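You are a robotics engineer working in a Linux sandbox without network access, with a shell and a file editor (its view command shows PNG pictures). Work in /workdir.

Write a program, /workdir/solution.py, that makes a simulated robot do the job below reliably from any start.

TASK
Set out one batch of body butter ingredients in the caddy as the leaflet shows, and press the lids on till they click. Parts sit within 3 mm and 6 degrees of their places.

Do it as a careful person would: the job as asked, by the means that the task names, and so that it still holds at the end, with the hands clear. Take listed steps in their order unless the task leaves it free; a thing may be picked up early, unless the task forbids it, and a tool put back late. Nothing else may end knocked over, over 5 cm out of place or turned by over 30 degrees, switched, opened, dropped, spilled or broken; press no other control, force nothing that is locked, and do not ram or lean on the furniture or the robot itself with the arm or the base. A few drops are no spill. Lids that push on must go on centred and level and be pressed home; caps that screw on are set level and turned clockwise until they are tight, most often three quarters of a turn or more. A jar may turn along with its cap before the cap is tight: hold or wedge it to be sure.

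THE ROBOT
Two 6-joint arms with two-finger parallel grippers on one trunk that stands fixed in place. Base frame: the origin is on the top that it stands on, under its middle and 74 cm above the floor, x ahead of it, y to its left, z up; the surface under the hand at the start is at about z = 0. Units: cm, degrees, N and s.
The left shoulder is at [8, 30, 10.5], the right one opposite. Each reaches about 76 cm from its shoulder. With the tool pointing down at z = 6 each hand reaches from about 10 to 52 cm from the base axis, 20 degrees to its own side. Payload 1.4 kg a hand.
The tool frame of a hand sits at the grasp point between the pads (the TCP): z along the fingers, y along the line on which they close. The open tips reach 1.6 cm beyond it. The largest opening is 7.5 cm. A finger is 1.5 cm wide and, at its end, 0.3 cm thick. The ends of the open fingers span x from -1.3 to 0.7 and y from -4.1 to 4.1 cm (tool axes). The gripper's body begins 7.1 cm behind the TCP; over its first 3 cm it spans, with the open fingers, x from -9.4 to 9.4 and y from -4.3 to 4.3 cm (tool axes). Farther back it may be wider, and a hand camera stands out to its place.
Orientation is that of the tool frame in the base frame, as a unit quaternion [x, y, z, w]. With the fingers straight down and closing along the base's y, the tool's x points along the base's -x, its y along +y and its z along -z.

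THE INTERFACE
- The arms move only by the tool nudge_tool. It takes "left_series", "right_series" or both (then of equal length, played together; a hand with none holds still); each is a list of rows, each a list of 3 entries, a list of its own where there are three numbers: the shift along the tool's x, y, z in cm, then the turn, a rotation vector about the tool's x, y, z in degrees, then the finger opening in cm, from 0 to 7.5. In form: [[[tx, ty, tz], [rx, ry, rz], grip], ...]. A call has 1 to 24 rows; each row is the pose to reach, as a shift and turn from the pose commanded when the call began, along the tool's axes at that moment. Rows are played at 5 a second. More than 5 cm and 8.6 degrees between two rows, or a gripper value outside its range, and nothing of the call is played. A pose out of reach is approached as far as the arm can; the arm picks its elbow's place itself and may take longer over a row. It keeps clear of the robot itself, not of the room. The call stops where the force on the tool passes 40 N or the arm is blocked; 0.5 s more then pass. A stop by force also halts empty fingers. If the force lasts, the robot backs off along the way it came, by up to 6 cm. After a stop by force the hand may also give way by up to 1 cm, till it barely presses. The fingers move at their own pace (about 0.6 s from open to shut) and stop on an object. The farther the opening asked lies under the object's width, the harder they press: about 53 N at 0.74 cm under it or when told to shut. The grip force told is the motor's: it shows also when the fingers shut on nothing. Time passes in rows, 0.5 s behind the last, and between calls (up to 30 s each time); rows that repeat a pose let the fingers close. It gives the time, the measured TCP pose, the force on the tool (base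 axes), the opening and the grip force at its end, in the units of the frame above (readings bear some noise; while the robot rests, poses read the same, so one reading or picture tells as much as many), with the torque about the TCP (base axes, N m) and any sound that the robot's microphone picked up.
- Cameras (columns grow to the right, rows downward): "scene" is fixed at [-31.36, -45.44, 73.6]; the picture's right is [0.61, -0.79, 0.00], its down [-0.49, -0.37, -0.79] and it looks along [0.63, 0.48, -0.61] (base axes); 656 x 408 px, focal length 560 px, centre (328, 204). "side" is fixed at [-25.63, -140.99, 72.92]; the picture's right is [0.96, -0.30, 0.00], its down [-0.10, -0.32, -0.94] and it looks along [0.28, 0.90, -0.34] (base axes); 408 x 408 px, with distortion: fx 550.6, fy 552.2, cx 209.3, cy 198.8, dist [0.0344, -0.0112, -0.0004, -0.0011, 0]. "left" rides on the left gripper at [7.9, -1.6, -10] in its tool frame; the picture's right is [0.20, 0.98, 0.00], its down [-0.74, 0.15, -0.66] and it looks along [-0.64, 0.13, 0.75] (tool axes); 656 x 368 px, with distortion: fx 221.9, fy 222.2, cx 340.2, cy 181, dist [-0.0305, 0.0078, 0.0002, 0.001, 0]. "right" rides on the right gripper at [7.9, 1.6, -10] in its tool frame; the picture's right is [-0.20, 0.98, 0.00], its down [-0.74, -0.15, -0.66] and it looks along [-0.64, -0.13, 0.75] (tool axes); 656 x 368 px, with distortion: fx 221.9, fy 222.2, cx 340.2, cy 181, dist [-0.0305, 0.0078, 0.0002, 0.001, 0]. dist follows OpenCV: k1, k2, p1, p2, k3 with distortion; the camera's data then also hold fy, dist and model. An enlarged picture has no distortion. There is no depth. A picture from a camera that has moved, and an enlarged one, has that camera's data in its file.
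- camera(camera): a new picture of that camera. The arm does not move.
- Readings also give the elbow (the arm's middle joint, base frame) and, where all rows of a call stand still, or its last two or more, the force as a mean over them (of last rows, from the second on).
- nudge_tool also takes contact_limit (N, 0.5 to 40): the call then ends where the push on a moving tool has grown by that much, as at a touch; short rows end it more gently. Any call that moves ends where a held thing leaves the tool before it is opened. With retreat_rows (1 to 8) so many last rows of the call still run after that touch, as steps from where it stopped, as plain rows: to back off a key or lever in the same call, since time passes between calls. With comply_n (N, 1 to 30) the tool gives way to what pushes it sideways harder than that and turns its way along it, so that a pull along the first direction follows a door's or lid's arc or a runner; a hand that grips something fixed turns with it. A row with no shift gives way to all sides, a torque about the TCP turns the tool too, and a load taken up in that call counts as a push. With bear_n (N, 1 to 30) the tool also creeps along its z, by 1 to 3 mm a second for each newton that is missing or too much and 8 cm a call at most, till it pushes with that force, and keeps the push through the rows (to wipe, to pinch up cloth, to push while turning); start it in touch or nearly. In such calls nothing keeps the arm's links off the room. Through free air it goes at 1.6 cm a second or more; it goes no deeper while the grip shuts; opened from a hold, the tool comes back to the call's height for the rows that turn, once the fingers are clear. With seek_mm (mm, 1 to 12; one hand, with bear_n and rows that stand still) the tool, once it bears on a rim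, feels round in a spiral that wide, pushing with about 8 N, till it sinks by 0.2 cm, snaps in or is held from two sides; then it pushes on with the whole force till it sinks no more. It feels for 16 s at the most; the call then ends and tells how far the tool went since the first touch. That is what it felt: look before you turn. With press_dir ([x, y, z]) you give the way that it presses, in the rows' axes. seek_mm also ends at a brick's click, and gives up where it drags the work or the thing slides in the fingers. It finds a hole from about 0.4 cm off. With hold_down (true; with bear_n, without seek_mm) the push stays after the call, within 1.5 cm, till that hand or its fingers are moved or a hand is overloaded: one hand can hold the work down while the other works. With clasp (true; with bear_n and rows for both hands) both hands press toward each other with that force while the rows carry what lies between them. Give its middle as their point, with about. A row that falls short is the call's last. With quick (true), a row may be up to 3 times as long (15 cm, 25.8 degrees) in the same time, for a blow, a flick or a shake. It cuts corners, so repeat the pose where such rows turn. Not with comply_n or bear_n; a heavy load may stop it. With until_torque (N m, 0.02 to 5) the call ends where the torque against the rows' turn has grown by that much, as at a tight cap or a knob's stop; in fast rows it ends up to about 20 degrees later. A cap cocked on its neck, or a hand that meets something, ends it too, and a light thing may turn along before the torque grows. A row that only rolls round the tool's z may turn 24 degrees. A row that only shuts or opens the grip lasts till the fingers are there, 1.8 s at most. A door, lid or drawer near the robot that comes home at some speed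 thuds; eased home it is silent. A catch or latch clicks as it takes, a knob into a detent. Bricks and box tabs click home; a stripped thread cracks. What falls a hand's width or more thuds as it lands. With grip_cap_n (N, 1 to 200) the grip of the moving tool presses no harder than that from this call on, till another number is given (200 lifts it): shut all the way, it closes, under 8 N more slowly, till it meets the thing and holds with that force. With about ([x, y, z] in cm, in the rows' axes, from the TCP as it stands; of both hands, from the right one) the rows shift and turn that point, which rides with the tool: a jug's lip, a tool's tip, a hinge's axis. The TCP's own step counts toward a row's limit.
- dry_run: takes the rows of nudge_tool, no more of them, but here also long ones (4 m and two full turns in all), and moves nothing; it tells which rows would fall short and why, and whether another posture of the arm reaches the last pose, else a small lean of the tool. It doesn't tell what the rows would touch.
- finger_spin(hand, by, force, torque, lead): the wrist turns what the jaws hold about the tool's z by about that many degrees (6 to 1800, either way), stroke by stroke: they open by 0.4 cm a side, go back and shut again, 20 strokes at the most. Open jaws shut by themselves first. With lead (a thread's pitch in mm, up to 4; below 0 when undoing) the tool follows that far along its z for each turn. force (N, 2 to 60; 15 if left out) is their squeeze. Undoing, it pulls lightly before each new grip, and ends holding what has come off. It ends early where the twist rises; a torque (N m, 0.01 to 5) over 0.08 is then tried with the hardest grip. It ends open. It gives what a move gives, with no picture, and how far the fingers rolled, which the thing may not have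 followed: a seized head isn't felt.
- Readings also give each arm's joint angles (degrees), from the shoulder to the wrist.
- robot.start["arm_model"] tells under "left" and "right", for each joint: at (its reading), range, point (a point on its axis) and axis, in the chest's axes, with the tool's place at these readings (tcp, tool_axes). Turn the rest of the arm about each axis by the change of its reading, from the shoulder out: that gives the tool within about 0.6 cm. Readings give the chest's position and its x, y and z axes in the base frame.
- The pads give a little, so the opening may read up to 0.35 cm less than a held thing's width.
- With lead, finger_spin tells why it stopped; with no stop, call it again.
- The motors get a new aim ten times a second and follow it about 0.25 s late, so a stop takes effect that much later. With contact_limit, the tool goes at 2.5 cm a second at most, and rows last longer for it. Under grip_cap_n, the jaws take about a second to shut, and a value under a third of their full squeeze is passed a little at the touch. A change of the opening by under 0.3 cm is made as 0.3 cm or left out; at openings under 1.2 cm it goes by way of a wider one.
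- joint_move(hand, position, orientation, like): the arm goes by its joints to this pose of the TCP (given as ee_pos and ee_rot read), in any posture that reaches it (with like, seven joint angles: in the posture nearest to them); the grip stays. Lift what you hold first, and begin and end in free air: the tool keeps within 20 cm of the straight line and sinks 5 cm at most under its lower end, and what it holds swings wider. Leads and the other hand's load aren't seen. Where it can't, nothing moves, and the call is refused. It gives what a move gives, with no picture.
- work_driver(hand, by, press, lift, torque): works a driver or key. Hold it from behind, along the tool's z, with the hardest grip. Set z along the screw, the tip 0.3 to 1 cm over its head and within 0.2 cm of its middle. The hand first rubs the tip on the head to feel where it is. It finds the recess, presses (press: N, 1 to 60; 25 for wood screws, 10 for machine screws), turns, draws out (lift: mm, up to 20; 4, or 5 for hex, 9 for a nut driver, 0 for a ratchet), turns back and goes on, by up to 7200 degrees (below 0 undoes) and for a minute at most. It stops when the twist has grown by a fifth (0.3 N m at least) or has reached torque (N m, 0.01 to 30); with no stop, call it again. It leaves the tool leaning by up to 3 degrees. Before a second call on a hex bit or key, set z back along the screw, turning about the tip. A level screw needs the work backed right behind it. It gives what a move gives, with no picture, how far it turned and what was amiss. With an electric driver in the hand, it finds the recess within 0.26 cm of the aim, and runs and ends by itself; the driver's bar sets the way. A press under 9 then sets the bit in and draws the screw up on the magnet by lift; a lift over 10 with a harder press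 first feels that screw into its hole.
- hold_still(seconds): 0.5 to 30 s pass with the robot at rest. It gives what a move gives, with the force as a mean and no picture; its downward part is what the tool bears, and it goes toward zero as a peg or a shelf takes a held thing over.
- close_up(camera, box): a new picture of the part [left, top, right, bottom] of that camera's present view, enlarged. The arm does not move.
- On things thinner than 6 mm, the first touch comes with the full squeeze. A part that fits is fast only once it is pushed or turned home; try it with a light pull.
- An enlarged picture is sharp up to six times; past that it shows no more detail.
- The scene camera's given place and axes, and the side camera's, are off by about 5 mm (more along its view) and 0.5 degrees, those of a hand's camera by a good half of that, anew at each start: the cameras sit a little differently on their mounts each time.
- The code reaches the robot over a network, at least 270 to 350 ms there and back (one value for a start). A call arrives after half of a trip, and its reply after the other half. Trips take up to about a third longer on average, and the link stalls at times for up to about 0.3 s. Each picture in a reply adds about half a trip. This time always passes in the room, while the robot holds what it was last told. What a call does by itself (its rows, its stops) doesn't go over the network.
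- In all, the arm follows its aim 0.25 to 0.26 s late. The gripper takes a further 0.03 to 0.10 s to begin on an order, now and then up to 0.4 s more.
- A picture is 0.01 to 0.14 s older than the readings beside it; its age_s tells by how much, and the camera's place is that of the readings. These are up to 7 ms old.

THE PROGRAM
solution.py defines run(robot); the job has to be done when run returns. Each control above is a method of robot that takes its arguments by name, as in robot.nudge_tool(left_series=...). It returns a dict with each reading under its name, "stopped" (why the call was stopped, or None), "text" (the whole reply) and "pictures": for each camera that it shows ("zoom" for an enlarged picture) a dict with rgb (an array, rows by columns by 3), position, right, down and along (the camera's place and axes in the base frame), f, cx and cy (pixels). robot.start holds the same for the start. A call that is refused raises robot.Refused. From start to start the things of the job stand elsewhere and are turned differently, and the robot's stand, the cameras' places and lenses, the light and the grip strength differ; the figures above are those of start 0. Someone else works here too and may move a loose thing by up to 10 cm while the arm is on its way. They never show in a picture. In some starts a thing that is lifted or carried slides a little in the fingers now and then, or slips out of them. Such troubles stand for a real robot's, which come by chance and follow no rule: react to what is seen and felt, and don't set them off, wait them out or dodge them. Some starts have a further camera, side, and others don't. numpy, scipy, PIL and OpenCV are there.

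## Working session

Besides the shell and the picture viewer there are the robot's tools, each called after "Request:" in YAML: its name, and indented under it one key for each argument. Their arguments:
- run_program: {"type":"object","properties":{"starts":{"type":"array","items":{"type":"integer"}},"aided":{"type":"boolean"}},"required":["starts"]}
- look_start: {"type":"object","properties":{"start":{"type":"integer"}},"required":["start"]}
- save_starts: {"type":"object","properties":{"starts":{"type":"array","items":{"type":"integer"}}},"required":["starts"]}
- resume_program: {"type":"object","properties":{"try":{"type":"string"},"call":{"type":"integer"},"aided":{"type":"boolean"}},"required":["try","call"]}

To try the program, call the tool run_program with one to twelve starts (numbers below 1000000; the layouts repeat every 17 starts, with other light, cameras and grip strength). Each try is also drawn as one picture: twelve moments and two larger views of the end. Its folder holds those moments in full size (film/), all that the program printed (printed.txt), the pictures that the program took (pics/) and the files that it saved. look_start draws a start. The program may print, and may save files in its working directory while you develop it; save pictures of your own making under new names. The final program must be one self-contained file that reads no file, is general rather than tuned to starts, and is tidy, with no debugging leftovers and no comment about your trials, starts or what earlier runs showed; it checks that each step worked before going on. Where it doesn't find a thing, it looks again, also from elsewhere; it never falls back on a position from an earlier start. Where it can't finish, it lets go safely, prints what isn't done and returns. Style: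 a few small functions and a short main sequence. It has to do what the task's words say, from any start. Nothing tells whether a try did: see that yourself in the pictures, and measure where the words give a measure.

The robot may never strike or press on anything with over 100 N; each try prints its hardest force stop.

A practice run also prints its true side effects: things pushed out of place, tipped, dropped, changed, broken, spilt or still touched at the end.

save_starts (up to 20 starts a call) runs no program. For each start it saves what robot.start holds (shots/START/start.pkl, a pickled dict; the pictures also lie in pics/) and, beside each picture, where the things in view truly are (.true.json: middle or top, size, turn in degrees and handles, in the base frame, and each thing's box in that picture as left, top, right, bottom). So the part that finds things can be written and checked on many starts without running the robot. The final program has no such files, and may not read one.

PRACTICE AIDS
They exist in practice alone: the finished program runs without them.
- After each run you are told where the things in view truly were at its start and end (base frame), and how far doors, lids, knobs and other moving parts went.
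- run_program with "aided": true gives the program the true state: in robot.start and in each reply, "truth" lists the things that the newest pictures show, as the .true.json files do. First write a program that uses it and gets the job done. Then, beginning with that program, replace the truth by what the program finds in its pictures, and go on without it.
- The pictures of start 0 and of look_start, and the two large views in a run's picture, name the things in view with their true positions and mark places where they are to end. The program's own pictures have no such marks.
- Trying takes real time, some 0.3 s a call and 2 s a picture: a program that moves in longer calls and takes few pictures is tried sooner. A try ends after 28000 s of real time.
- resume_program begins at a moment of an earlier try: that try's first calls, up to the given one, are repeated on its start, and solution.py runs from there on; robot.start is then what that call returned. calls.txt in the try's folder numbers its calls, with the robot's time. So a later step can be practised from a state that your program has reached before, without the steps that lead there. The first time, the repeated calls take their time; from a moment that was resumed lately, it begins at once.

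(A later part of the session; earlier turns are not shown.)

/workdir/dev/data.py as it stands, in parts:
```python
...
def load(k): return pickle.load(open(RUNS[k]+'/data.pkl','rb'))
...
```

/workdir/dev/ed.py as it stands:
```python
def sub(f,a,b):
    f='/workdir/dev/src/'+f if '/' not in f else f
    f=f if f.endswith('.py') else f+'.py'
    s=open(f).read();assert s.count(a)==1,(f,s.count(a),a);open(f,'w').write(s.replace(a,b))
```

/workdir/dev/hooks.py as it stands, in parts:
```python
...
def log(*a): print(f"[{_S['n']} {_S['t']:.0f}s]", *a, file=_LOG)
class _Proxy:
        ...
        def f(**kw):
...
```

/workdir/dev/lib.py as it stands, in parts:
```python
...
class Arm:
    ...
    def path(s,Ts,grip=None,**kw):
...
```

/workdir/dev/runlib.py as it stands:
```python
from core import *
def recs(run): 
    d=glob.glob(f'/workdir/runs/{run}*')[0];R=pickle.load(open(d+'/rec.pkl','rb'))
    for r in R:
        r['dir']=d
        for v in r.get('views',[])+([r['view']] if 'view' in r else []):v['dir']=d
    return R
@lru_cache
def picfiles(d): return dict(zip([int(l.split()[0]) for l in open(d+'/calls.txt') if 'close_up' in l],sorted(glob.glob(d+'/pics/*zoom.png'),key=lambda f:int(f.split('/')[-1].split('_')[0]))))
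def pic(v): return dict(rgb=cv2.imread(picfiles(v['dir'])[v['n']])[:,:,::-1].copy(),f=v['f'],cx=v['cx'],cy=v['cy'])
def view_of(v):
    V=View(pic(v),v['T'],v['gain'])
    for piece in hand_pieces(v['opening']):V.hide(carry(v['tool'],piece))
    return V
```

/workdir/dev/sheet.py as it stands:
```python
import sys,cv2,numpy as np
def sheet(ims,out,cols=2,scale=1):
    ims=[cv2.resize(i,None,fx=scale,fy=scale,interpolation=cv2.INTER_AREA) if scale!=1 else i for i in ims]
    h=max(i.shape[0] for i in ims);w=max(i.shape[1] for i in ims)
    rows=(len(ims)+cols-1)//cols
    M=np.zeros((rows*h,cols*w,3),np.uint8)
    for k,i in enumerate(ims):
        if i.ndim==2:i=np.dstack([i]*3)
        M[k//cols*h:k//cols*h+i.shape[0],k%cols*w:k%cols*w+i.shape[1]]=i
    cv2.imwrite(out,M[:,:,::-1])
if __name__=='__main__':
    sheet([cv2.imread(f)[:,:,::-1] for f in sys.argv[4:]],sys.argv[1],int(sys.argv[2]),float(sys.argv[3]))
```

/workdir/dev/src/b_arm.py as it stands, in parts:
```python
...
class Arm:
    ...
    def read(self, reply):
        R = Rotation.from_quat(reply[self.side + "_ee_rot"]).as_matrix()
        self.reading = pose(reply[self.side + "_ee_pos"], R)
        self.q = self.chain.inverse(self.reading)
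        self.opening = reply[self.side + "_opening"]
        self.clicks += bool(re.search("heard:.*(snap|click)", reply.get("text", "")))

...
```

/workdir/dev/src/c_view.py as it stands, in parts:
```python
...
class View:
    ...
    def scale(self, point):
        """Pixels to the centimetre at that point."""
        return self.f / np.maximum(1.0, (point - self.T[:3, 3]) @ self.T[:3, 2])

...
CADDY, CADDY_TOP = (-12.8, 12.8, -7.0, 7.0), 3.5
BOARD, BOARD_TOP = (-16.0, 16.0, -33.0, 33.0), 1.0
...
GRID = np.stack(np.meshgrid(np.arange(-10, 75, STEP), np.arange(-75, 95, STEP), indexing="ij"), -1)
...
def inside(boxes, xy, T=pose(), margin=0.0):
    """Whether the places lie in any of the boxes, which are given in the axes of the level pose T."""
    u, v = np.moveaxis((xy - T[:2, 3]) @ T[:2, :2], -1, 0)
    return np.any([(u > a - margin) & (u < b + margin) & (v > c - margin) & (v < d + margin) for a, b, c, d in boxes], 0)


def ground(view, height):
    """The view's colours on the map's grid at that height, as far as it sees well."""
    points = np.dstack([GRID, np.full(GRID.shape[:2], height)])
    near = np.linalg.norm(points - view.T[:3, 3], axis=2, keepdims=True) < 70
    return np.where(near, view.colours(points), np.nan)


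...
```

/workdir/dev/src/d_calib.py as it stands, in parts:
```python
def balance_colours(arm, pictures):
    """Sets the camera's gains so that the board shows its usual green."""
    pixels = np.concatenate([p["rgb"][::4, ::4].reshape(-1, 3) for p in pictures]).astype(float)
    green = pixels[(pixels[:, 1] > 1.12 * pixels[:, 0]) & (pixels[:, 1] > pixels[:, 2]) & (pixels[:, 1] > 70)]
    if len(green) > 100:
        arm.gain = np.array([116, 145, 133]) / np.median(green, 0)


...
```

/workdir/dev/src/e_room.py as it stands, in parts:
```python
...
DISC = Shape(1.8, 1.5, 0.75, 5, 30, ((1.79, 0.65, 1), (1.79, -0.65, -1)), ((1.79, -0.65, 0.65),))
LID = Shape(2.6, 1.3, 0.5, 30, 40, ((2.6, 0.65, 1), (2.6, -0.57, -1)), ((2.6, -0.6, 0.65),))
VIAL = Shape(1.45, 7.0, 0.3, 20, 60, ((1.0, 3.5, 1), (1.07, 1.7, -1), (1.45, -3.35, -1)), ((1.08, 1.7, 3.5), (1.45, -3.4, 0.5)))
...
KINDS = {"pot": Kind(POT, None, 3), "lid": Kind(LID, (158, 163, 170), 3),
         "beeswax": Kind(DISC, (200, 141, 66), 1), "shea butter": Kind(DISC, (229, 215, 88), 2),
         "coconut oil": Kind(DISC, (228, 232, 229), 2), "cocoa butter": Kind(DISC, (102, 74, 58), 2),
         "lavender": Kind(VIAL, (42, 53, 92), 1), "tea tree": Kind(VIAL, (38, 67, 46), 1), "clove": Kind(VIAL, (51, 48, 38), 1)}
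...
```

```bash
cd /workdir/dev; cat > t20.py <<'E'
from core import *
O=pickle.load(open('colours.pkl','rb'))
import matplotlib
E
cat > t20.py <<'E'
from core import *
O=pickle.load(open('colours.pkl','rb'))
for what in('survey','inspect','pick','see_load','see_seated'):
    for kind in KINDS:
        C=np.array([o[4] for o in O if o[1]==what and o[3]==kind and o[6]>.35 and o[4].sum()>0])
        if len(C)<2: continue
        L=np.log(C+5);f=np.c_[C.mean(1),L[:,0]-L[:,1],L[:,1]-L[:,2]]
        P=np.percentile(f,[0,5,50,95,100],axis=0).T
        print(f"{what:10} {kind:13} {len(C):4} mean {P[0].round()} r/g {P[1]} g/b {P[2]}")
print([(o[0][-3:],o[1],o[2],o[3],o[4].round(),round(o[6],2)) for o in O if o[3] and o[3]!=o[2]])
E
python t20.py
```

```text
survey     lid            250 mean [113. 122. 151. 201. 225.] r/g [-0.07 -0.05 -0.03  0.02  0.19] g/b [-0.07 -0.06 -0.03  0.03  0.17]
survey     beeswax         61 mean [114. 119. 138. 161. 166.] r/g [0.19 0.26 0.34 0.39 0.43] g/b [0.45 0.56 0.71 0.84 0.91]
survey     shea butter    137 mean [120. 147. 181. 196. 214.] r/g [-0.1  -0.06  0.07  0.1   0.12] g/b [0.46 0.6  0.85 0.97 1.06]
survey     coconut oil    164 mean [193. 207. 236. 265. 280.] r/g [-0.18 -0.07 -0.01  0.02  0.04] g/b [-0.17 -0.05  0.01  0.05  0.06]
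survey     cocoa butter   246 mean [ 66.  70.  80.  92. 103.] r/g [0.06 0.2  0.28 0.33 0.36] g/b [-0.03  0.14  0.21  0.27  0.29]
survey     lavender       109 mean [42. 48. 61. 89. 98.] r/g [-0.39 -0.34 -0.24 -0.09 -0.03] g/b [-0.88 -0.82 -0.46 -0.37 -0.33]
survey     tea tree       122 mean [37. 39. 48. 72. 76.] r/g [-0.86 -0.78 -0.59 -0.35 -0.32] g/b [0.23 0.25 0.34 0.46 0.51]
survey     clove          136 mean [37. 40. 45. 53. 58.] r/g [-0.1  -0.04  0.05  0.13  0.26] g/b [0.   0.14 0.19 0.23 0.25]
inspect    lid             83 mean [ 83. 103. 144. 188. 220.] r/g [-0.08 -0.05 -0.03  0.04  0.06] g/b [-0.07 -0.06 -0.03  0.04  0.07]
inspect    beeswax         28 mean [ 87. 110. 136. 156. 157.] r/g [0.19 0.25 0.37 0.43 0.44] g/b [0.58 0.7  0.78 0.94 0.97]
inspect    shea butter     51 mean [141. 149. 175. 195. 203.] r/g [-0.09 -0.08  0.08  0.1   0.11] g/b [0.57 0.71 0.91 0.98 1.08]
inspect    coconut oil     54 mean [169. 179. 221. 253. 258.] r/g [-0.07 -0.05 -0.02  0.01  0.05] g/b [-0.05 -0.01  0.01  0.03  0.04]
inspect    lavender        36 mean [ 47.  47.  61.  94. 110.] r/g [-0.39 -0.36 -0.3  -0.08 -0.02] g/b [-0.9  -0.88 -0.51 -0.32 -0.24]
inspect    tea tree        31 mean [ 42.  42.  57.  81. 136.] r/g [-0.96 -0.83 -0.53 -0.17 -0.01] g/b [-0.    0.13  0.31  0.46  0.56]
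pick       lid            138 mean [ 59.  95. 115. 182. 239.] r/g [-0.09 -0.05 -0.02  0.05  0.07] g/b [-0.08 -0.06 -0.01  0.06  0.08]
pick       beeswax         56 mean [ 71.  74.  98. 144. 158.] r/g [0.21 0.34 0.39 0.44 0.45] g/b [0.42 0.52 0.81 0.92 1.  ]
pick       shea butter     99 mean [ 80.  94. 139. 180. 200.] r/g [-0.08  0.04  0.09  0.11  0.12] g/b [0.72 0.84 0.96 1.03 1.1 ]
pick       coconut oil     98 mean [113. 119. 188. 239. 256.] r/g [-0.05 -0.04 -0.02 -0.    0.01] g/b [-0.    0.    0.02  0.05  0.07]
pick       lavender        55 mean [ 42.  46.  64. 103. 119.] r/g [-0.4  -0.37 -0.29 -0.05 -0.02] g/b [-0.9  -0.89 -0.44 -0.25 -0.13]
pick       tea tree        43 mean [34. 37. 53. 71. 74.] r/g [-0.93 -0.86 -0.62 -0.27 -0.22] g/b [0.18 0.19 0.34 0.54 0.56]
see_load   lid            125 mean [ 47.  85. 108. 195. 242.] r/g [-0.09 -0.04 -0.02  0.01  0.04] g/b [-0.08 -0.05 -0.    0.03  0.05]
see_load   beeswax         34 mean [42. 42. 54. 89. 93.] r/g [0.14 0.18 0.32 0.41 0.43] g/b [0.19 0.23 0.42 0.82 0.88]
see_load   shea butter     66 mean [ 36.  43.  53.  86. 125.] r/g [-0.09  0.08  0.1   0.12  0.14] g/b [0.63 0.68 0.87 0.98 1.08]
see_load   coconut oil     71 mean [ 67.  76. 100. 212. 245.] r/g [-0.05 -0.04 -0.01  0.    0.02] g/b [-0.    0.    0.03  0.05  0.08]
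see_load   lavender        32 mean [ 12.  41.  59.  76. 104.] r/g [-0.36 -0.33 -0.24 -0.08  0.16] g/b [-0.85 -0.8  -0.56 -0.22  0.03]
see_load   tea tree        33 mean [ 26.  32.  48.  64. 101.] r/g [-1.05 -0.82 -0.63 -0.34 -0.06] g/b [0.11 0.26 0.4  0.58 0.62]
see_seated pot              6 mean [130. 142. 184. 198. 200.] r/g [0.09 0.09 0.1  0.3  0.37] g/b [0.64 0.7  0.86 0.88 0.88]
see_seated lid            239 mean [113. 124. 144. 180. 264.] r/g [-0.21 -0.05 -0.03 -0.01  0.  ] g/b [-0.22 -0.06 -0.03 -0.01  0.01]
see_seated beeswax         27 mean [110. 112. 128. 141. 142.] r/g [0.2  0.26 0.36 0.39 0.4 ] g/b [0.61 0.65 0.81 0.83 0.87]
see_seated shea butter     59 mean [125. 134. 159. 190. 201.] r/g [-0.11  0.04  0.08  0.1   0.11] g/b [0.64 0.76 0.88 0.92 0.98]
see_seated coconut oil     55 mean [150. 168. 213. 248. 276.] r/g [-0.06 -0.05 -0.02 -0.01 -0.  ] g/b [-0.   -0.    0.01  0.03  0.03]
see_seated lavender        51 mean [21. 36. 47. 64. 70.] r/g [-0.53 -0.34 -0.08  0.23  0.29] g/b [-0.65 -0.54 -0.2  -0.03 -0.01]
see_seated tea tree        50 mean [27. 33. 45. 60. 66.] r/g [-0.68 -0.61 -0.36  0.06  0.23] g/b [0.16 0.27 0.41 0.55 0.61]
[('170', 'see_seated', 'shea butter', 'pot', array([242., 219.,  89.], dtype=float32), np.float64(0.6)), ('170', 'see_seated', 'shea butter', 'pot', array([245., 222.,  89.], dtype=float32), np.float64(0.59)), ('170', 'see_seated', 'shea butter', 'pot', array([262., 239.,  99.], dtype=float32), np.float64(0.66)), ('170', 'see_seated', 'shea butter', 'pot', array([234., 211.,  85.], dtype=float32), np.float64(0.63)), ('170', 'see_seated', 'shea butter', 'pot', array([253., 231.,  95.], dtype=float32), np.float64(0.65)), ('195', 'see_seated', 'lid', 'shea butter', array([162., 151.,  63.], dtype=float32), np.float64(0.4)), ('195', 'see_seated',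 'lid', 'shea butter', array([165., 154.,  79.], dtype=float32), np.float64(0.39)), ('199', 'see_seated', 'beeswax', 'pot', array([193., 131.,  67.], dtype=float32), np.float64(0.73)), ('212', 'survey', 'coconut oil', 'cocoa butter', array([100.,  91.,  94.], dtype=float32), np.float64(0.45)), ('212', 'inspect', 'coconut oil', 'cocoa butter', array([93., 82., 81.], dtype=float32), np.float64(0.76)), ('212', 'pick', 'coconut oil', 'cocoa butter', array([54., 52., 56.], dtype=float32), np.float64(0.69)), ('212', 'see_seated', 'coconut oil', 'cocoa butter', array([72., 66., 68.], dtype=float32), np.float64(0.44))]
```

```bash
cd /workdir/dev; cat > t21.py <<'E'
from core import *
O=pickle.load(open('colours.pkl','rb'))
def odds(C,shape,off,ct,bt):
    K=[k for k in KINDS if KINDS[k].shape is shape]
    G=np.log(C[:,None]+off)-np.log(np.array([KINDS[k].colour for k in K])+off)
    return K,np.hypot(G.std(2)/ct,G.mean(2)/bt)
for off,ct,bt in [(5,.06,.3),(5,.06,.2),(5,.08,.2),(20,.05,.2),(30,.045,.17),(40,.04,.15),(60,.035,.13),(100,.028,.1)]:
    L=[]
    for what,shape,nm in (('survey',DISC,'D'),('inspect',DISC,'D'),('survey',VIAL,'V'),('inspect',VIAL,'V'),('survey',LID,'L'),('inspect',LID,'L')):
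        S=[o for o in O if o[1]==what and o[3] and KINDS[o[3]].shape is shape and o[6]>.3 and o[4].sum()>0]
        K,D=odds(np.array([o[4] for o in S]),shape,off,ct,bt);own=np.array([D[i,K.index(o[3])] for i,o in enumerate(S)])
        for i,o in enumerate(S): D[i,K.index(o[3])]=99
        m=np.sort(D.min(1)/np.maximum(own,.5))
        L.append(f"{what[:3]}{nm} own {np.percentile(own,[50,95,100]).round(1)}"+(f" ratio {m[:3].round(2)}" if nm!='L' else ''))
    print(off,ct,bt,' | '.join(L))
E
python t21.py
```

```text
5 0.06 0.3 surD own [0.4 1.8 3.3] ratio [0.9  0.92 0.99] | insD own [0.5 2.1 2.7] ratio [1.06 1.2  1.21] | surV own [0.8 2.9 3.7] ratio [1.28 1.37 1.54] | insV own [1.2 3.6 4.8] ratio [0.83 0.92 1.1 ] | surL own [0.4 1.3 3.2] | insL own [0.6 1.6 2.3]
5 0.06 0.2 surD own [0.5 2.  3.4] ratio [0.92 0.92 0.99] | insD own [0.6 2.2 3. ] ratio [1.1  1.1  1.12] | surV own [0.9 3.1 3.9] ratio [1.26 1.36 1.53] | insV own [1.4 3.8 6. ] ratio [0.93 0.98 1.13] | surL own [0.6 1.8 3.2] | insL own [0.8 2.3 3.3]
5 0.08 0.2 surD own [0.5 1.6 2.6] ratio [0.76 0.78 0.81] | insD own [0.6 1.8 2.7] ratio [0.96 0.98 1.05] | surV own [0.8 2.5 3.1] ratio [1.24 1.35 1.52] | insV own [1.2 3.  5.5] ratio [0.98 1.03 1.16] | surL own [0.6 1.7 2.5] | insL own [0.8 2.3 3.3]
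20 0.05 0.2 surD own [0.5 1.9 3.4] ratio [1.04 1.07 1.09] | insD own [0.6 2.1 2.8] ratio [1.18 1.23 1.28] | surV own [0.8 3.3 4.2] ratio [1.31 1.41 1.58] | insV own [1.2 4.  5.3] ratio [0.9  0.97 1.15] | surL own [0.6 1.7 3.5] | insL own [0.7 2.1 3. ]
30 0.045 0.17 surD own [0.5 2.  3.5] ratio [1.08 1.09 1.11] | insD own [0.7 2.1 2.9] ratio [1.25 1.25 1.34] | surV own [0.8 3.6 4.4] ratio [1.32 1.42 1.61] | insV own [1.2 4.2 5.4] ratio [0.91 0.99 1.17] | surL own [0.6 1.8 3.6] | insL own [0.8 2.3 3.3]
40 0.04 0.15 surD own [0.6 2.2 3.7] ratio [1.07 1.11 1.14] | insD own [0.7 2.3 3.1] ratio [1.28 1.29 1.4 ] | surV own [0.8 3.8 4.8] ratio [1.33 1.44 1.63] | insV own [1.2 4.5 5.6] ratio [0.92 1.   1.18] | surL own [0.7 1.9 3.9] | insL own [0.9 2.5 3.5]
60 0.035 0.13 surD own [0.6 2.2 3.8] ratio [1.04 1.14 1.17] | insD own [0.7 2.3 3.1] ratio [1.32 1.36 1.42] | surV own [0.7 3.9 5. ] ratio [1.35 1.46 1.65] | insV own [1.2 4.7 5.4] ratio [0.93 1.02 1.2 ] | surL own [0.7 2.  4. ] | insL own [0.9 2.6 3.6]
100 0.028 0.1 surD own [0.6 2.1 4. ] ratio [0.99 1.13 1.15] | insD own [0.8 2.2 3.2] ratio [1.37 1.43 1.47] | surV own [0.6 4.1 5.2] ratio [1.37 1.49 1.69] | insV own [1.1 4.9 5.3] ratio [0.95 1.04 1.23] | surL own [0.8 2.2 4.2] | insL own [1.  2.8 3.8]
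```

```bash
cd /workdir/dev; cat > t22.py <<'E'
from core import *
O=pickle.load(open('colours.pkl','rb'))
def odds(C,shape,off,ct,bt):
    K=[k for k in KINDS if KINDS[k].shape is shape]
    G=np.log(C[:,None]+off)-np.log(np.array([KINDS[k].colour for k in K])+off)
    return K,np.hypot(G.std(2)/ct,G.mean(2)/bt)
for what,shape in (('survey',DISC),('inspect',DISC),('survey',VIAL),('inspect',VIAL)):
    S=[o for o in O if o[1]==what and o[3] and KINDS[o[3]].shape is shape and o[6]>.3 and o[4].sum()>0]
    K,D=odds(np.array([o[4] for o in S]),shape,30,.045,.17);own=np.array([D[i,K.index(o[3])] for i,o in enumerate(S)])
    for i,o in enumerate(S): D[i,K.index(o[3])]=99
    m=D.min(1)/np.maximum(own,.5)
    for i in np.argsort(m)[:9]: print(what,S[i][0],S[i][8],S[i][3],'vs',K[D[i].argmin()],S[i][4].round(),f"{own[i]:.1f} {m[i]:.2f}",[c.round().astype(int).tolist() for c in S[i][5]][:4] if what=='survey' else '')
from runlib import recs
for run in sorted({o[0] for o in O}):
    r=[r for r in recs(run) if r['what']=='survey'][0]
    print(run,[a[3].round(2) for a in r['arms']], np.median([o[4] for o in O if o[0]==run and o[3]=='coconut oil' and o[1]=='survey'],0).round())
E
python t22.py
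```

```text
survey 020_start206 131 shea butter vs cocoa butter [186. 172. 106.] 3.5 1.08 [[186, 169, 67], [238, 226, 105], [131, 158, 136], [178, 192, 126]]
survey 021_start219 2 shea butter vs beeswax [164. 149.  48.] 2.3 1.09 [[162, 145, 45], [177, 161, 52]]
survey 021_start212 87 beeswax vs shea butter [190. 156.  92.] 2.6 1.11 [[234, 193, 110], [166, 134, 79], [159, 127, 71], [210, 175, 105]]
survey 018_start185 2 shea butter vs beeswax [176. 155.  55.] 1.9 1.11 [[175, 154, 53], [182, 160, 56]]
survey 016_start151 2 shea butter vs beeswax [171. 156.  54.] 1.9 1.21 [[153, 137, 45], [195, 177, 62]]
survey 021_start219 91 shea butter vs beeswax [182. 165.  54.] 2.0 1.27 [[184, 167, 55], [175, 156, 51]]
survey 021_start212 226 cocoa butter vs coconut oil [100.  91.  94.] 3.4 1.30 [[104, 96, 99], [122, 115, 123], [86, 76, 74], [95, 84, 82]]
survey 019_start189 157 shea butter vs beeswax [204. 212. 125.] 3.5 1.30 [[205, 220, 142], [185, 176, 71], [204, 211, 114], [205, 219, 129]]
survey 020_start206 8 shea butter vs beeswax [202. 189. 104.] 2.5 1.31 [[197, 179, 72], [226, 213, 98], [209, 215, 120], [126, 155, 133]]
inspect 021_start212 177 beeswax vs shea butter [180. 147.  80.] 2.1 1.25 
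inspect 019_start195 178 beeswax vs shea butter [217. 173.  79.] 1.2 1.25 
inspect 021_start219 231 shea butter vs beeswax [195. 176.  57.] 2.0 1.34 
inspect 020_start190 205 shea butter vs beeswax [193. 173.  58.] 1.8 1.36 
inspect 019_start195 213 shea butter vs beeswax [217. 222. 123.] 2.9 1.43 
inspect 020_start203 185 shea butter vs beeswax [197. 176.  63.] 1.4 1.55 
inspect 020_start200 194 beeswax vs shea butter [206. 131.  47.] 2.4 1.66 
inspect 021_start212 213 shea butter vs beeswax [232. 254. 123.] 2.4 1.79 
inspect 021_start212 288 shea butter vs beeswax [218. 238. 115.] 2.3 1.79 
survey 021_start212 224 clove vs tea tree [48. 53. 53.] 2.2 1.32 [[45, 48, 48], [36, 49, 51], [57, 68, 70], [45, 50, 50]]
survey 021_start212 497 clove vs tea tree [46. 52. 49.] 1.9 1.42 [[48, 56, 57], [38, 51, 53], [37, 40, 40], [60, 53, 41]]
survey 021_start212 93 clove vs tea tree [46. 50. 47.] 1.8 1.61 [[51, 59, 63], [39, 54, 53], [39, 45, 45], [52, 47, 38]]
survey 021_start212 12 clove vs tea tree [47. 50. 48.] 1.8 1.66 [[48, 54, 58], [36, 52, 53], [44, 48, 48], [49, 45, 36]]
survey 019_start189 183 tea tree vs clove [49. 70. 51.] 1.3 2.10 [[54, 73, 55], [104, 112, 104], [44, 65, 47], [34, 49, 36]]
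survey 018_start174 552 tea tree vs clove [ 46. 113.  68.] 2.9 2.20 [[47, 120, 69], [40, 80, 50], [49, 119, 70], [47, 93, 61]]
survey 021_start208 444 lavender vs tea tree [ 49.  71. 177.] 4.4 2.21 [[46, 70, 177], [53, 74, 173], [62, 78, 164]]
survey 021_start225 15 tea tree vs clove [ 38. 103.  59.] 2.9 2.23 [[29, 79, 44], [40, 108, 63], [37, 107, 60], [40, 100, 59]]
survey 016_start140 456 tea tree vs clove [ 44. 109.  66.] 2.8 2.25 [[44, 114, 68], [41, 86, 54], [41, 116, 66], [40, 90, 57]]
inspect 020_start203 505 tea tree vs clove [135. 136. 137.] 5.4 0.91 
inspect 020_start203 465 tea tree vs clove [83. 95. 87.] 3.3 0.99 
inspect 021_start212 596 tea tree vs clove [58. 73. 60.] 2.1 1.17 
inspect 019_start189 551 tea tree vs clove [60. 79. 62.] 1.9 1.42 
inspect 020_start206 508 tea tree vs clove [53. 70. 57.] 1.7 1.53 
inspect 020_start197 490 lavender vs clove [43. 44. 63.] 2.6 1.58 
inspect 019_start195 1063 tea tree vs clove [40. 55. 43.] 1.5 1.59 
inspect 020_start194 565 tea tree vs clove [36. 51. 40.] 1.5 1.72 
inspect 020_start194 649 tea tree vs clove [43. 60. 47.] 1.3 1.91 
015_start136 [array([0.95, 0.94, 0.88]), array([1.09, 1.08, 1.01])] [233. 233. 222.]
016_start137 [array([0.97, 0.94, 0.88]), array([1.07, 1.07, 1.05])] [237. 237. 224.]
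016_start138 [array([1.08, 1.08, 1.07]), array([1.18, 1.16, 1.15])] [250. 254. 250.]
016_start139 [array([1.18, 1.18, 1.19]), array([1.15, 1.12, 1.12])] [242. 247. 247.]
016_start140 [array([1.05, 1.02, 1.01]), array([1.3 , 1.24, 1.21])] [257. 258. 254.]
016_start142 [array([1.02, 1.08, 1.09]), array([1.05, 1.08, 1.11])] [211. 221. 221.]
016_start146 [array([1.03, 0.99, 0.94]), array([0.86, 0.82, 0.79])] [222. 224. 218.]
016_start150 [array([1.01, 1.04, 1.06]), array([0.88, 0.94, 0.94])] [239. 236. 232.]
016_start151 [array([1.04, 1.05, 1.05]), array([0.97, 0.99, 0.96])] [229. 233. 230.]
018_start170 [array([1.12, 1.07, 1.03]), array([1.14, 1.06, 1.  ])] [234. 238. 236.]
018_start171 [array([1.1 , 1.1 , 1.12]), array([1.18, 1.13, 1.13])] [254. 256. 256.]
018_start174 [array([0.99, 0.99, 1.02]), array([0.86, 0.87, 0.88])] [237. 240. 241.]
018_start185 [array([1.1 , 1.02, 0.96]), array([1.12, 1.04, 0.99])] [241. 242. 239.]
019_start189 [array([0.81, 0.86, 0.9 ]), array([0.82, 0.87, 0.9 ])] [205. 220. 230.]
019_start193 [array([1.23, 1.26, 1.27]), array([1.01, 1.02, 1.02])] [258. 265. 265.]
019_start195 [array([0.85, 0.87, 0.89]), array([0.87, 0.91, 0.98])] [216. 222. 224.]
019_start198 [array([0.93, 0.96, 0.95]), array([1.02, 0.95, 0.9 ])] [224. 223. 215.]
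020_start190 [array([1.2 , 1.13, 1.11]), array([1.22, 1.19, 1.18])] [218. 221. 222.]
020_start192 [array([0.95, 0.95, 0.92]), array([1.07, 1.07, 1.06])] [237. 239. 232.]
020_start194 [array([1.04, 1.01, 0.99]), array([1.12, 1.07, 1.02])] [241. 240. 235.]
020_start196 [array([0.98, 0.97, 0.98]), array([0.97, 0.94, 0.96])] [235. 237. 238.]
020_start197 [array([0.94, 0.92, 0.9 ]), array([0.89, 0.89, 0.9 ])] [232. 232. 228.]
020_start199 [array([1.05, 1.  , 0.99]), array([1.2 , 1.18, 1.2 ])] [246. 246. 244.]
020_start200 [array([1.26, 1.26, 1.32]), array([1.2 , 1.18, 1.2 ])] [247. 246. 245.]
020_start201 [array([0.92, 0.93, 0.91]), array([0.9 , 0.93, 0.9 ])] [226. 227. 221.]
020_start203 [array([1.29, 1.24, 1.24]), array([0.98, 0.96, 0.96])] [254. 255. 253.]
020_start206 [array([1.03, 0.97, 0.92]), array([0.99, 0.96, 0.9 ])] [245. 243. 229.]
020_start210 [array([0.99, 0.99, 1.  ]), array([1.09, 1.12, 1.15])] [246. 249. 250.]
021_start205 [array([1.27, 1.24, 1.23]), array([1.14, 1.09, 1.08])] [260. 263. 262.]
021_start208 [array([1.09, 1.03, 1.03]), array([0.97, 0.95, 0.93])] [247. 248. 246.]
021_start212 [array([1.08, 1.07, 1.14]), array([1.09, 1.06, 1.04])] [228. 272. 289.]
021_start215 [array([1.  , 1.01, 0.99]), array([0.92, 0.92, 0.89])] [216. 219. 213.]
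021_start219 [array([1.41, 1.39, 1.41]), array([1.05, 1.07, 1.14])] [229. 234. 232.]
021_start221 [array([0.99, 0.96, 0.9 ]), array([0.88, 0.88, 0.84])] [226. 231. 225.]
021_start225 [array([0.97, 0.99, 0.99]), array([1.17, 1.16, 1.16])] [246. 253. 252.]
021_start227 [array([0.86, 0.91, 0.93]), array([0.97, 0.91, 0.87])] [211. 224. 226.]
021_start244 [array([0.97, 0.95, 0.96]), array([1.1 , 1.08, 1.12])] [225. 224. 224.]
```

```bash
cd /workdir/dev; cat > t23.py <<'E'
from runlib import *
ims=[]
for run in ('021_start212','019_start189','020_start206'):
    r=[r for r in recs(run) if r['what']=='survey'][0]
    for k in (3,11):
        p=pic(r['views'][k])['rgb'];f=p.astype(float)
        m=(f[...,1]>1.12*f[...,0])&(f[...,1]>f[...,2])&(f[...,1]>70)
        q=p.copy();q[m]=(255,0,0);ims+= [cv2.resize(x,None,fx=.6,fy=.6,interpolation=cv2.INTER_AREA) for x in (p,q)]
        print(run,k,np.median(f[m],0))
sheet(ims,'/workdir/v/a.png',4)
E
python t23.py
```

```text
021_start212 3 [ 81. 107. 100.]
021_start212 11 [106. 137. 128.]
019_start189 3 [130. 152. 133.]
019_start189 11 [133. 157. 139.]
020_start206 3 [111. 148. 145.]
020_start206 11 [111. 144. 140.]
```

View /workdir/v/a.png

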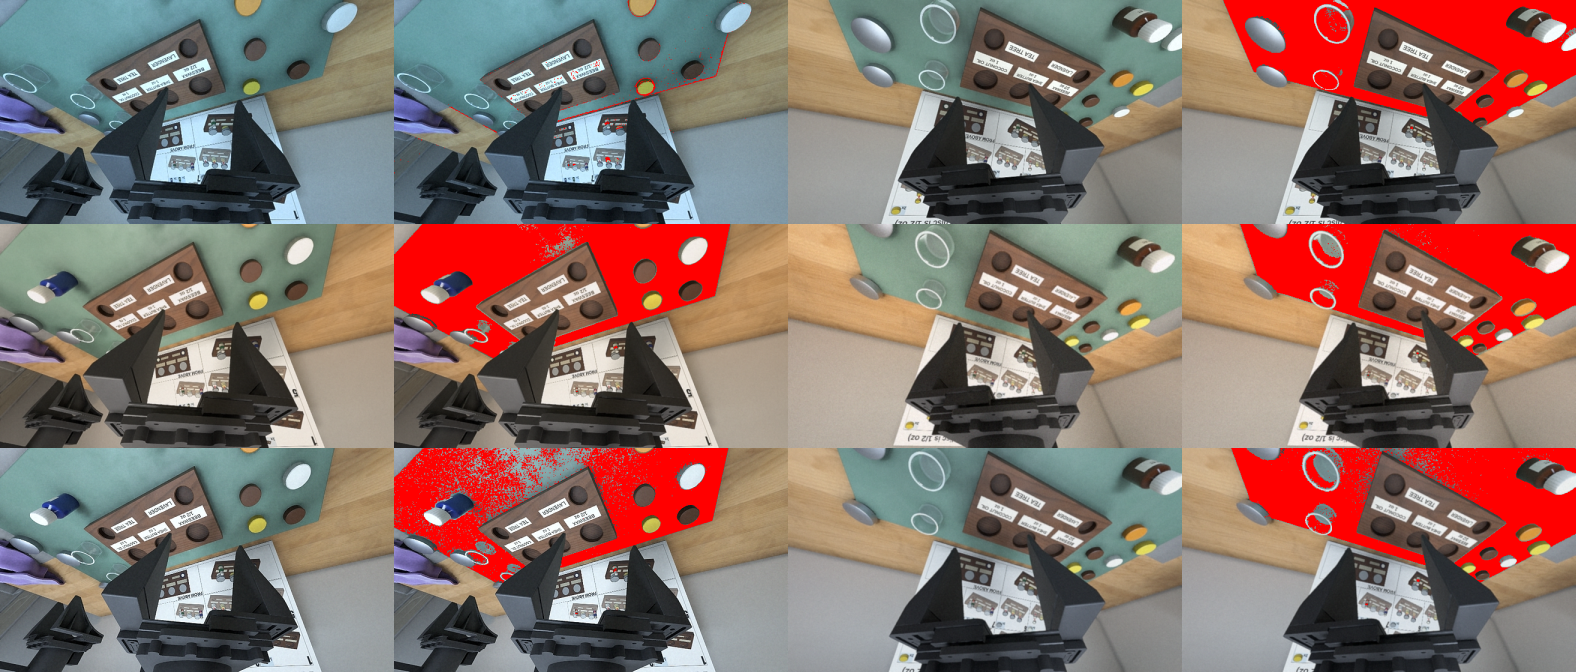

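```bash
cd /workdir/dev; cat > t24.py <<'E'
from runlib import *
import os
D=[]
for d in sorted(glob.glob('/workdir/runs/01[3-9]*')+glob.glob('/workdir/runs/02*')):
    if not os.path.exists(d+'/rec.pkl'): continue
    run=d.split('/')[-1];r=[r for r in recs(run) if r['what']=='survey'][0]
    for side in ('left','right'):
        vs=[v for v in r['views'] if v['side']==side];P=[pic(v)['rgb'] for v in vs];C=[]
        m=inside([BOARD],GRID,r['board'],-1.5)&~inside([CADDY],GRID,r['caddy'],4)
        for v in vs:
            V=view_of(dict(v,gain=1.0));g=ground(V,1.0)[m];w=(V.scale(np.c_[GRID[m],np.ones(m.sum())]))**2
            ok=np.isfinite(g[:,0])&(np.random.rand(len(w))<w/200);C.append(g[ok])
        D.append((run,side,np.array([cv2.resize(p,None,fx=.25,fy=.25,interpolation=cv2.INTER_AREA) for p in P]),np.median(np.vstack(C),0),vs[0]['gain']))
pickle.dump(D,open('wb.pkl','wb'))
E
python t24.py; cat > t25.py <<'E'
from core import *
D=pickle.load(open('wb.pkl','rb'))
def ch(c): return np.log([c[0]/c[1],c[2]/c[1]])
E=[]
for run,side,P,ref,gain in D:
    px=P.reshape(-1,3).astype(float);px=px[(px[:,1]>60)&(px.max(1)<250)]
    grey=np.median(px/px[:,1:2],0);t=px/grey
    g=px[(t[:,1]>1.12*t[:,0])&(t[:,1]>t[:,2])&(px[:,1]>70)]
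    rg=px[:,0]/px[:,1];g2=px[(rg<np.percentile(rg,3)*1.1)&(px[:,1]>70)]
    old=np.array([116,145,133])/gain
    E.append([*ch(ref),*(ch(grey)-ch(ref)),*(ch(old)-ch(ref)),*(ch(np.median(g,0))-ch(ref)),*(ch(np.median(g2,0))-ch(ref)),len(g)/len(px),np.median(g,0)[1]/ref[1],np.median(g2,0)[1]/ref[1]])
E=np.array(E);print('ref(2) grey(2) old(2) new(2) pct(2) share br br');print(np.percentile(E,[0,5,50,95,100],axis=0).round(3))
E
python t25.py
```

```text
ref(2) grey(2) old(2) new(2) pct(2) share br br
[[-0.4  -0.16  0.2   0.01 -0.02 -0.16 -0.02 -0.01 -0.03 -0.01  0.07  0.97  0.97]
 [-0.28 -0.13  0.21  0.02 -0.02 -0.01 -0.02 -0.01 -0.02 -0.01  0.09  0.98  0.98]
 [-0.23 -0.08  0.23  0.03 -0.01  0.   -0.01  0.   -0.01  0.    0.16  1.    0.99]
 [-0.15 -0.03  0.25  0.04  0.    0.02 -0.    0.02  0.    0.02  0.19  1.02  1.02]
 [-0.14  0.02  0.27  0.05  0.17  0.03  0.    0.02  0.    0.03  0.21  1.03  1.03]]
```

```bash
cd /workdir/dev; python - <<'E'
from ed import sub
sub('d_calib.py','''    """Sets the camera's gains so that the board shows its usual green."""
    pixels = np.concatenate([p["rgb"][::4, ::4].reshape(-1, 3) for p in pictures]).astype(float)
    green = pixels[(pixels[:, 1] > 1.12 * pixels[:, 0]) & (pixels[:, 1] > pixels[:, 2]) & (pixels[:, 1] > 70)]
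    if len(green) > 100:
        arm.gain = np.array([116, 145, 133]) / np.median(green, 0)
''','''    """Sets the camera's gains so that the board, the least red of the large things, shows its usual green."""
    pixels = np.concatenate([cv2.blur(p["rgb"], (4, 4))[::4, ::4].reshape(-1, 3) for p in pictures]).astype(float)
    pixels = pixels[pixels[:, 1] > np.percentile(pixels[:, 1], 40)]
    redness = pixels[:, 0] / pixels[:, 1]
    arm.gain = np.array([116, 145, 133]) / np.median(pixels[redness < 1.1 * np.percentile(redness, 3)], 0)
''')
E
cat > t26.py <<'E'
from runlib import *
D=pickle.load(open('wb.pkl','rb'));E=[];G={}
class A: pass
for run,side,P,ref,gain in D:
    r=[r for r in recs(run) if r['what']=='survey'][0]
    balance_colours(A,[pic(v) for v in r['views'] if v['side']==side]);c=np.array([116,145,133])/A.gain;G[run,side]=A.gain
    E.append([np.log(c[0]/c[1]*ref[1]/ref[0]),np.log(c[2]/c[1]*ref[1]/ref[2]),c[1]/ref[1],np.percentile(P[...,1],40)/ref[1]])
print(np.percentile(E,[0,5,50,95,100],axis=0).round(3));pickle.dump(G,open('gains.pkl','wb'))
E
python t26.py
```

```text
[[-0.02 -0.01  0.98  0.56]
 [-0.02 -0.01  0.99  0.62]
 [-0.01  0.    1.01  0.78]
 [-0.    0.02  1.05  0.81]
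 [ 0.    0.03  1.06  0.84]]
```

```bash
cd /workdir/dev; python - <<'E'
from ed import sub
sub('d_calib.py','pixels[pixels[:, 1] > np.percentile(pixels[:, 1], 40)]','pixels[pixels[:, 1] > 60]')
E
python t26.py; python - <<'E'
s=open('/workdir/dev/runlib.py').read()
s=s.replace("        for v in r.get('views',[])+([r['view']] if 'view' in r else []):v['dir']=d","        for v in r.get('views',[])+([r['view']] if 'view' in r else []):v['dir']=d;v['gain']=GAINS.get((d.split('/')[-1],v['side']),v['gain'])")
s=s.replace("def recs(run)","GAINS=pickle.load(open('/workdir/dev/gains.pkl','rb'))\ndef recs(run)")
open('/workdir/dev/runlib.py','w').write(s)
E
python t19.py; python t20.py | head -14; cat > t27.py <<'E'
from core import *
O=pickle.load(open('colours.pkl','rb'))
def odds(C,shape,ss,sg,sn):
    K=[k for k in KINDS if KINDS[k].shape is shape];D=[]
    for k in K:
        c=np.array(KINDS[k].colour,float);S=np.linalg.inv(ss**2*np.outer(c,c)+sg**2+np.eye(3)*sn**2);d=C-c
        D.append(np.sqrt(((d@S)*d).sum(1)))
    return K,np.array(D).T
def odds0(C,shape,off,ct,bt):
    K=[k for k in KINDS if KINDS[k].shape is shape]
    G=np.log(C[:,None]+off)-np.log(np.array([KINDS[k].colour for k in K])+off)
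    return K,np.hypot(G.std(2)/ct,G.mean(2)/bt)
for f,a in [(odds0,(5,.06,.3)),(odds0,(30,.045,.17))]+[(odds,a) for a in [(.2,15,5),(.15,15,5),(.15,10,4),(.2,10,4),(.2,20,4),(.15,20,6),(.25,15,5)]]:
    L=[]
    for what,shape,nm in (('survey',DISC,'D'),('inspect',DISC,'D'),('survey',VIAL,'V'),('inspect',VIAL,'V'),('survey',LID,'L'),('inspect',LID,'L')):
        S=[o for o in O if o[1]==what and o[3] and KINDS[o[3]].shape is shape and o[6]>.3 and o[4].sum()>0]
        K,D=f(np.array([o[4] for o in S]),shape,*a);own=np.array([D[i,K.index(o[3])] for i,o in enumerate(S)])
        for i,o in enumerate(S): D[i,K.index(o[3])]=99
        m=np.sort(D.min(1)/np.maximum(own,.5))
        L.append(f"{what[:3]}{nm} {np.percentile(own,[50,95,100]).round(1)}"+(f" r {m[:3].round(2)}" if nm!='L' else ''))
    print(a,' | '.join(L))
E
python t27.py
```

```text
[[-0.03 -0.01  0.97  0.56]
 [-0.02 -0.01  0.98  0.62]
 [-0.01  0.    0.99  0.78]
 [ 0.    0.02  1.02  0.81]
 [ 0.    0.03  1.03  0.84]]
37
2986
survey     lid            250 mean [113. 122. 152. 201. 225.] r/g [-0.07 -0.05 -0.03  0.02  0.19] g/b [-0.07 -0.06 -0.03  0.03  0.17]
survey     beeswax         61 mean [114. 119. 138. 161. 166.] r/g [0.24 0.27 0.35 0.39 0.42] g/b [0.46 0.57 0.71 0.84 0.91]
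survey     shea butter    137 mean [121. 147. 181. 195. 216.] r/g [-0.07 -0.03  0.07  0.1   0.11] g/b [0.47 0.6  0.86 0.97 1.05]
survey     coconut oil    164 mean [193. 207. 236. 264. 281.] r/g [-0.07 -0.06 -0.01  0.02  0.05] g/b [-0.05 -0.01  0.01  0.06  0.12]
survey     cocoa butter   246 mean [ 66.  70.  80.  92. 103.] r/g [0.17 0.23 0.28 0.33 0.35] g/b [0.13 0.15 0.22 0.27 0.28]
survey     lavender       109 mean [42. 48. 62. 90. 98.] r/g [-0.39 -0.33 -0.25 -0.09 -0.03] g/b [-0.88 -0.82 -0.45 -0.37 -0.33]
survey     tea tree       122 mean [38. 40. 48. 72. 77.] r/g [-0.86 -0.78 -0.59 -0.35 -0.33] g/b [0.23 0.26 0.34 0.47 0.51]
survey     clove          136 mean [37. 40. 45. 53. 59.] r/g [-0.08 -0.03  0.06  0.13  0.26] g/b [0.13 0.14 0.19 0.23 0.26]
inspect    lid             83 mean [ 83. 103. 145. 189. 220.] r/g [-0.08 -0.05 -0.03  0.04  0.06] g/b [-0.07 -0.06 -0.03  0.04  0.07]
inspect    beeswax         28 mean [ 87. 111. 135. 156. 157.] r/g [0.22 0.31 0.37 0.42 0.43] g/b [0.7  0.71 0.78 0.94 0.97]
inspect    shea butter     51 mean [142. 150. 175. 194. 200.] r/g [-0.07 -0.01  0.08  0.1   0.11] g/b [0.57 0.73 0.91 0.98 1.07]
inspect    coconut oil     54 mean [169. 179. 221. 253. 258.] r/g [-0.07 -0.05 -0.02  0.01  0.05] g/b [-0.05 -0.01  0.01  0.03  0.05]
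inspect    lavender        36 mean [ 47.  47.  60.  94. 110.] r/g [-0.39 -0.36 -0.29 -0.08 -0.02] g/b [-0.9  -0.88 -0.5  -0.32 -0.24]
inspect    tea tree        31 mean [ 42.  43.  57.  81. 136.] r/g [-0.96 -0.83 -0.53 -0.17 -0.01] g/b [-0.    0.13  0.31  0.46  0.56]
(5, 0.06, 0.3) surD [0.4 1.4 3.2] r [0.94 1.08 1.14] | insD [0.5 1.9 2.7] r [1.19 1.2  1.26] | surV [0.8 2.9 3.6] r [2.03 2.28 2.29] | insV [1.2 3.5 4.8] r [0.83 0.92 1.1 ] | surL [0.4 1.3 3.2] | insL [0.6 1.6 2.3]
(30, 0.045, 0.17) surD [0.5 1.5 3.6] r [1.06 1.1  1.14] | insD [0.6 1.9 2.9] r [1.25 1.31 1.39] | surV [0.8 3.5 4.4] r [2.18 2.19 2.22] | insV [1.2 4.2 5.4] r [0.91 0.99 1.17] | surL [0.6 1.8 3.7] | insL [0.8 2.3 3.3]
(0.2, 15, 5) surD [0.8 2.5 6.2] r [1.43 1.53 1.74] | insD [0.9 2.  4.5] r [1.56 2.17 2.36] | surV [0.7 5.3 6.9] r [2.27 2.33 2.41] | insV [1.2 6.3 7. ] r [0.84 1.09 1.42] | surL [0.7 2.9 9.6] | insL [0.9 3.  3.5]
(0.15, 15, 5) surD [0.8 2.6 6.2] r [1.36 1.58 1.77] | insD [1.  2.1 4.5] r [1.56 2.13 2.34] | surV [0.7 6.1 8. ] r [2.17 2.25 2.26] | insV [1.3 7.2 7.8] r [0.86 1.09 1.39] | surL [0.8 3.  9.7] | insL [1.1 3.2 3.7]
(0.15, 10, 4) surD [1.  3.2 7.8] r [1.41 1.73 1.76] | insD [1.2 2.8 5.8] r [1.53 2.08 2.34] | surV [0.9 6.9 9. ] r [2.28 2.36 2.37] | insV [1.6 8.3 9.7] r [0.86 1.06 1.37] | surL [ 0.9  3.6 12. ] | insL [1.2 3.7 4.5]
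(0.2, 10, 4) surD [0.9 3.2 7.8] r [1.45 1.68 1.77] | insD [1.1 2.8 5.8] r [1.53 2.1  2.36] | surV [0.9 5.9 7.9] r [2.2  2.25 2.52] | insV [1.5 7.2 9.7] r [0.82 1.05 1.38] | surL [ 0.8  3.5 12. ] | insL [1.  3.6 4.3]
(0.2, 20, 4) surD [0.8 3.  7.8] r [1.06 1.21 1.37] | insD [1.  2.1 5.2] r [1.61 2.43 2.52] | surV [0.7 5.6 7.4] r [2.17 2.19 2.63] | insV [1.3 6.6 7.1] r [0.82 1.2  1.61] | surL [ 0.8  3.5 11.9] | insL [1.  3.6 4.3]
(0.15, 20, 6) surD [0.7 2.2 5.2] r [1.29 1.48 1.67] | insD [0.8 1.7 3.8] r [1.58 2.13 2.32] | surV [0.6 5.6 7.3] r [2.06 2.14 2.15] | insV [1.2 6.4 7. ] r [0.86 1.1  1.39] | surL [0.7 2.6 8.1] | insL [1.  2.8 3.1]
(0.25, 15, 5) surD [0.7 2.5 6.2] r [1.48 1.51 1.71] | insD [0.9 2.  4.5] r [1.56 2.19 2.38] | surV [0.6 4.7 6.1] r [2.19 2.23 2.54] | insV [1.1 5.6 7. ] r [0.82 1.08 1.44] | surL [0.7 2.8 9.6] | insL [0.8 2.9 3.5]
```

```bash
cd /workdir/dev; cat > t27.py <<'E'
from core import *
O=pickle.load(open('colours.pkl','rb'))
def odds(C,shape,bt,sg,ct,off):
    K=[k for k in KINDS if KINDS[k].shape is shape];D=[]
    for k in K:
        c=np.array(KINDS[k].colour,float)+off;w=sg/c;S=np.linalg.inv(bt**2+np.outer(w,w)+np.eye(3)*ct**2);d=np.log((C+off)/c)
        D.append(np.sqrt(((d@S)*d).sum(1)))
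    return K,np.array(D).T
for a in [(.3,0,.104,5),(.3,15,.104,5),(.25,20,.09,5),(.2,20,.08,5),(.25,20,.07,5),(.2,25,.07,20),(.2,20,.06,20),(.15,20,.06,20),(.15,20,.05,40),(.15,25,.05,40)]:
    L=[]
    for what,shape,nm in (('survey',DISC,'D'),('inspect',DISC,'D'),('survey',VIAL,'V'),('inspect',VIAL,'V'),('survey',LID,'L'),('inspect',LID,'L')):
        S=[o for o in O if o[1]==what and o[3] and KINDS[o[3]].shape is shape and o[6]>.3 and o[4].sum()>0]
        K,D=odds(np.array([o[4] for o in S]),shape,*a);own=np.array([D[i,K.index(o[3])] for i,o in enumerate(S)])
        for i,o in enumerate(S): D[i,K.index(o[3])]=99
        m=D.min(1)/np.maximum(own,.5)
        L.append(f"{what[:3]}{nm} {np.percentile(own,[50,95,100]).round(1)}"+(f" r {np.sort(m)[:3].round(2)}" if nm!='L' else ''))
        if a==(.2,20,.06,20) and nm!='L':
            for i in np.argsort(m)[:4]: print('   ',what,S[i][0],S[i][8],S[i][3],'vs',K[D[i].argmin()],S[i][4].round(),f"{own[i]:.1f} {m[i]:.2f}")
    print(a,' | '.join(L))
E
python t27.py
```

```text
(0.3, 0, 0.104, 5) surD [0.4 1.4 3.2] r [0.93 1.08 1.13] | insD [0.5 1.9 2.7] r [1.19 1.21 1.27] | surV [0.8 2.9 3.6] r [2.03 2.29 2.29] | insV [1.2 3.5 4.7] r [0.83 0.92 1.1 ] | surL [0.4 1.3 3.2] | insL [0.5 1.6 2.3]
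(0.3, 15, 0.104, 5) surD [0.4 1.1 2.6] r [1.03 1.22 1.23] | insD [0.4 1.4 2.1] r [1.33 1.36 1.39] | surV [0.6 2.6 3.2] r [2.27 2.32 2.56] | insV [0.9 3.  3.3] r [0.9  1.07 1.38] | surL [0.4 1.2 3.2] | insL [0.5 1.6 2.2]
(0.25, 20, 0.09, 5) surD [0.4 1.1 2.6] r [0.97 1.24 1.27] | insD [0.5 1.3 2.1] r [1.38 1.41 1.66] | surV [0.7 2.9 3.6] r [2.24 2.3  2.51] | insV [1.  3.3 3.6] r [0.93 1.17 1.54] | surL [0.4 1.4 3.7] | insL [0.6 1.8 2.5]
(0.2, 20, 0.08, 5) surD [0.5 1.2 2.8] r [0.94 1.24 1.25] | insD [0.5 1.4 2.2] r [1.39 1.43 1.77] | surV [0.8 3.4 4.2] r [2.28 2.34 2.4 ] | insV [1.2 3.9 4.3] r [0.94 1.2  1.56] | surL [0.5 1.7 4.2] | insL [0.7 2.1 3. ]
(0.25, 20, 0.07, 5) surD [0.5 1.2 2.9] r [0.99 1.29 1.35] | insD [0.5 1.4 2.3] r [1.42 1.49 1.91] | surV [0.8 3.3 4. ] r [2.09 2.15 2.55] | insV [1.2 3.7 4.1] r [0.91 1.25 1.69] | surL [0.5 1.7 4.8] | insL [0.6 2.1 2.7]
(0.2, 25, 0.07, 20) surD [0.4 1.2 2.8] r [0.93 1.26 1.27] | insD [0.5 1.2 2.1] r [1.44 1.49 1.95] | surV [0.7 3.5 4.3] r [2.32 2.35 2.4 ] | insV [1.1 4.  4.4] r [0.89 1.2  1.53] | surL [0.5 1.6 4.3] | insL [0.6 2.  2.7]
    survey 020_start206 131 shea butter vs beeswax [186. 172. 106.] 3.2 0.97
    survey 019_start189 157 shea butter vs beeswax [204. 213. 126.] 3.1 1.28
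    survey 020_start206 8 shea butter vs beeswax [202. 189. 103.] 2.2 1.30
    survey 019_start189 2 shea butter vs beeswax [204. 220. 127.] 3.2 1.34
    inspect 019_start195 178 beeswax vs shea butter [217. 173.  79.] 1.3 1.44
    inspect 019_start195 213 shea butter vs beeswax [217. 222. 123.] 2.5 1.48
    inspect 019_start189 262 shea butter vs beeswax [205. 221. 106.] 2.2 1.95
    inspect 021_start219 231 shea butter vs beeswax [197. 176.  57.] 1.5 2.15
    survey 021_start208 475 clove vs tea tree [50. 53. 45.] 1.5 2.29
    survey 016_start140 448 clove vs tea tree [54. 59. 47.] 1.4 2.35
    survey 018_start174 552 tea tree vs clove [ 47. 114.  68.] 3.5 2.45
    survey 016_start140 456 tea tree vs clove [ 44. 109.  66.] 3.4 2.53
    inspect 020_start203 505 tea tree vs clove [135. 136. 137.] 2.9 0.88
    inspect 020_start203 465 tea tree vs clove [83. 95. 87.] 2.1 1.18
    inspect 021_start212 596 tea tree vs clove [58. 73. 60.] 1.8 1.53
    inspect 020_start197 490 lavender vs clove [43. 44. 63.] 3.0 1.86
(0.2, 20, 0.06, 20) surD [0.5 1.3 3.2] r [0.97 1.28 1.3 ] | insD [0.6 1.4 2.5] r [1.44 1.48 1.95] | surV [0.8 3.8 4.8] r [2.29 2.35 2.45] | insV [1.2 4.4 4.8] r [0.88 1.18 1.53] | surL [0.5 1.8 5.1] | insL [0.7 2.2 2.9]
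(0.15, 20, 0.06, 20) surD [0.5 1.4 3.4] r [0.91 1.22 1.24] | insD [0.6 1.5 2.6] r [1.43 1.46 1.91] | surV [0.8 4.3 5.4] r [2.23 2.31 2.31] | insV [1.4 5.  5.4] r [0.91 1.18 1.49] | surL [0.6 2.  5.1] | insL [0.8 2.5 3.4]
(0.15, 20, 0.05, 40) surD [0.5 1.4 3.7] r [0.93 1.24 1.26] | insD [0.6 1.5 2.8] r [1.47 1.47 1.92] | surV [0.7 4.5 5.7] r [2.2  2.27 2.28] | insV [1.3 5.2 5.7] r [0.86 1.13 1.43] | surL [0.6 2.  5.4] | insL [0.8 2.4 3.1]
(0.15, 25, 0.05, 40) surD [0.5 1.4 3.4] r [0.91 1.25 1.29] | insD [0.6 1.4 2.5] r [1.48 1.53 1.97] | surV [0.7 4.5 5.6] r [2.19 2.27 2.29] | insV [1.3 5.2 5.6] r [0.85 1.18 1.48] | surL [0.6 1.9 5.4] | insL [0.8 2.3 3. ]
```

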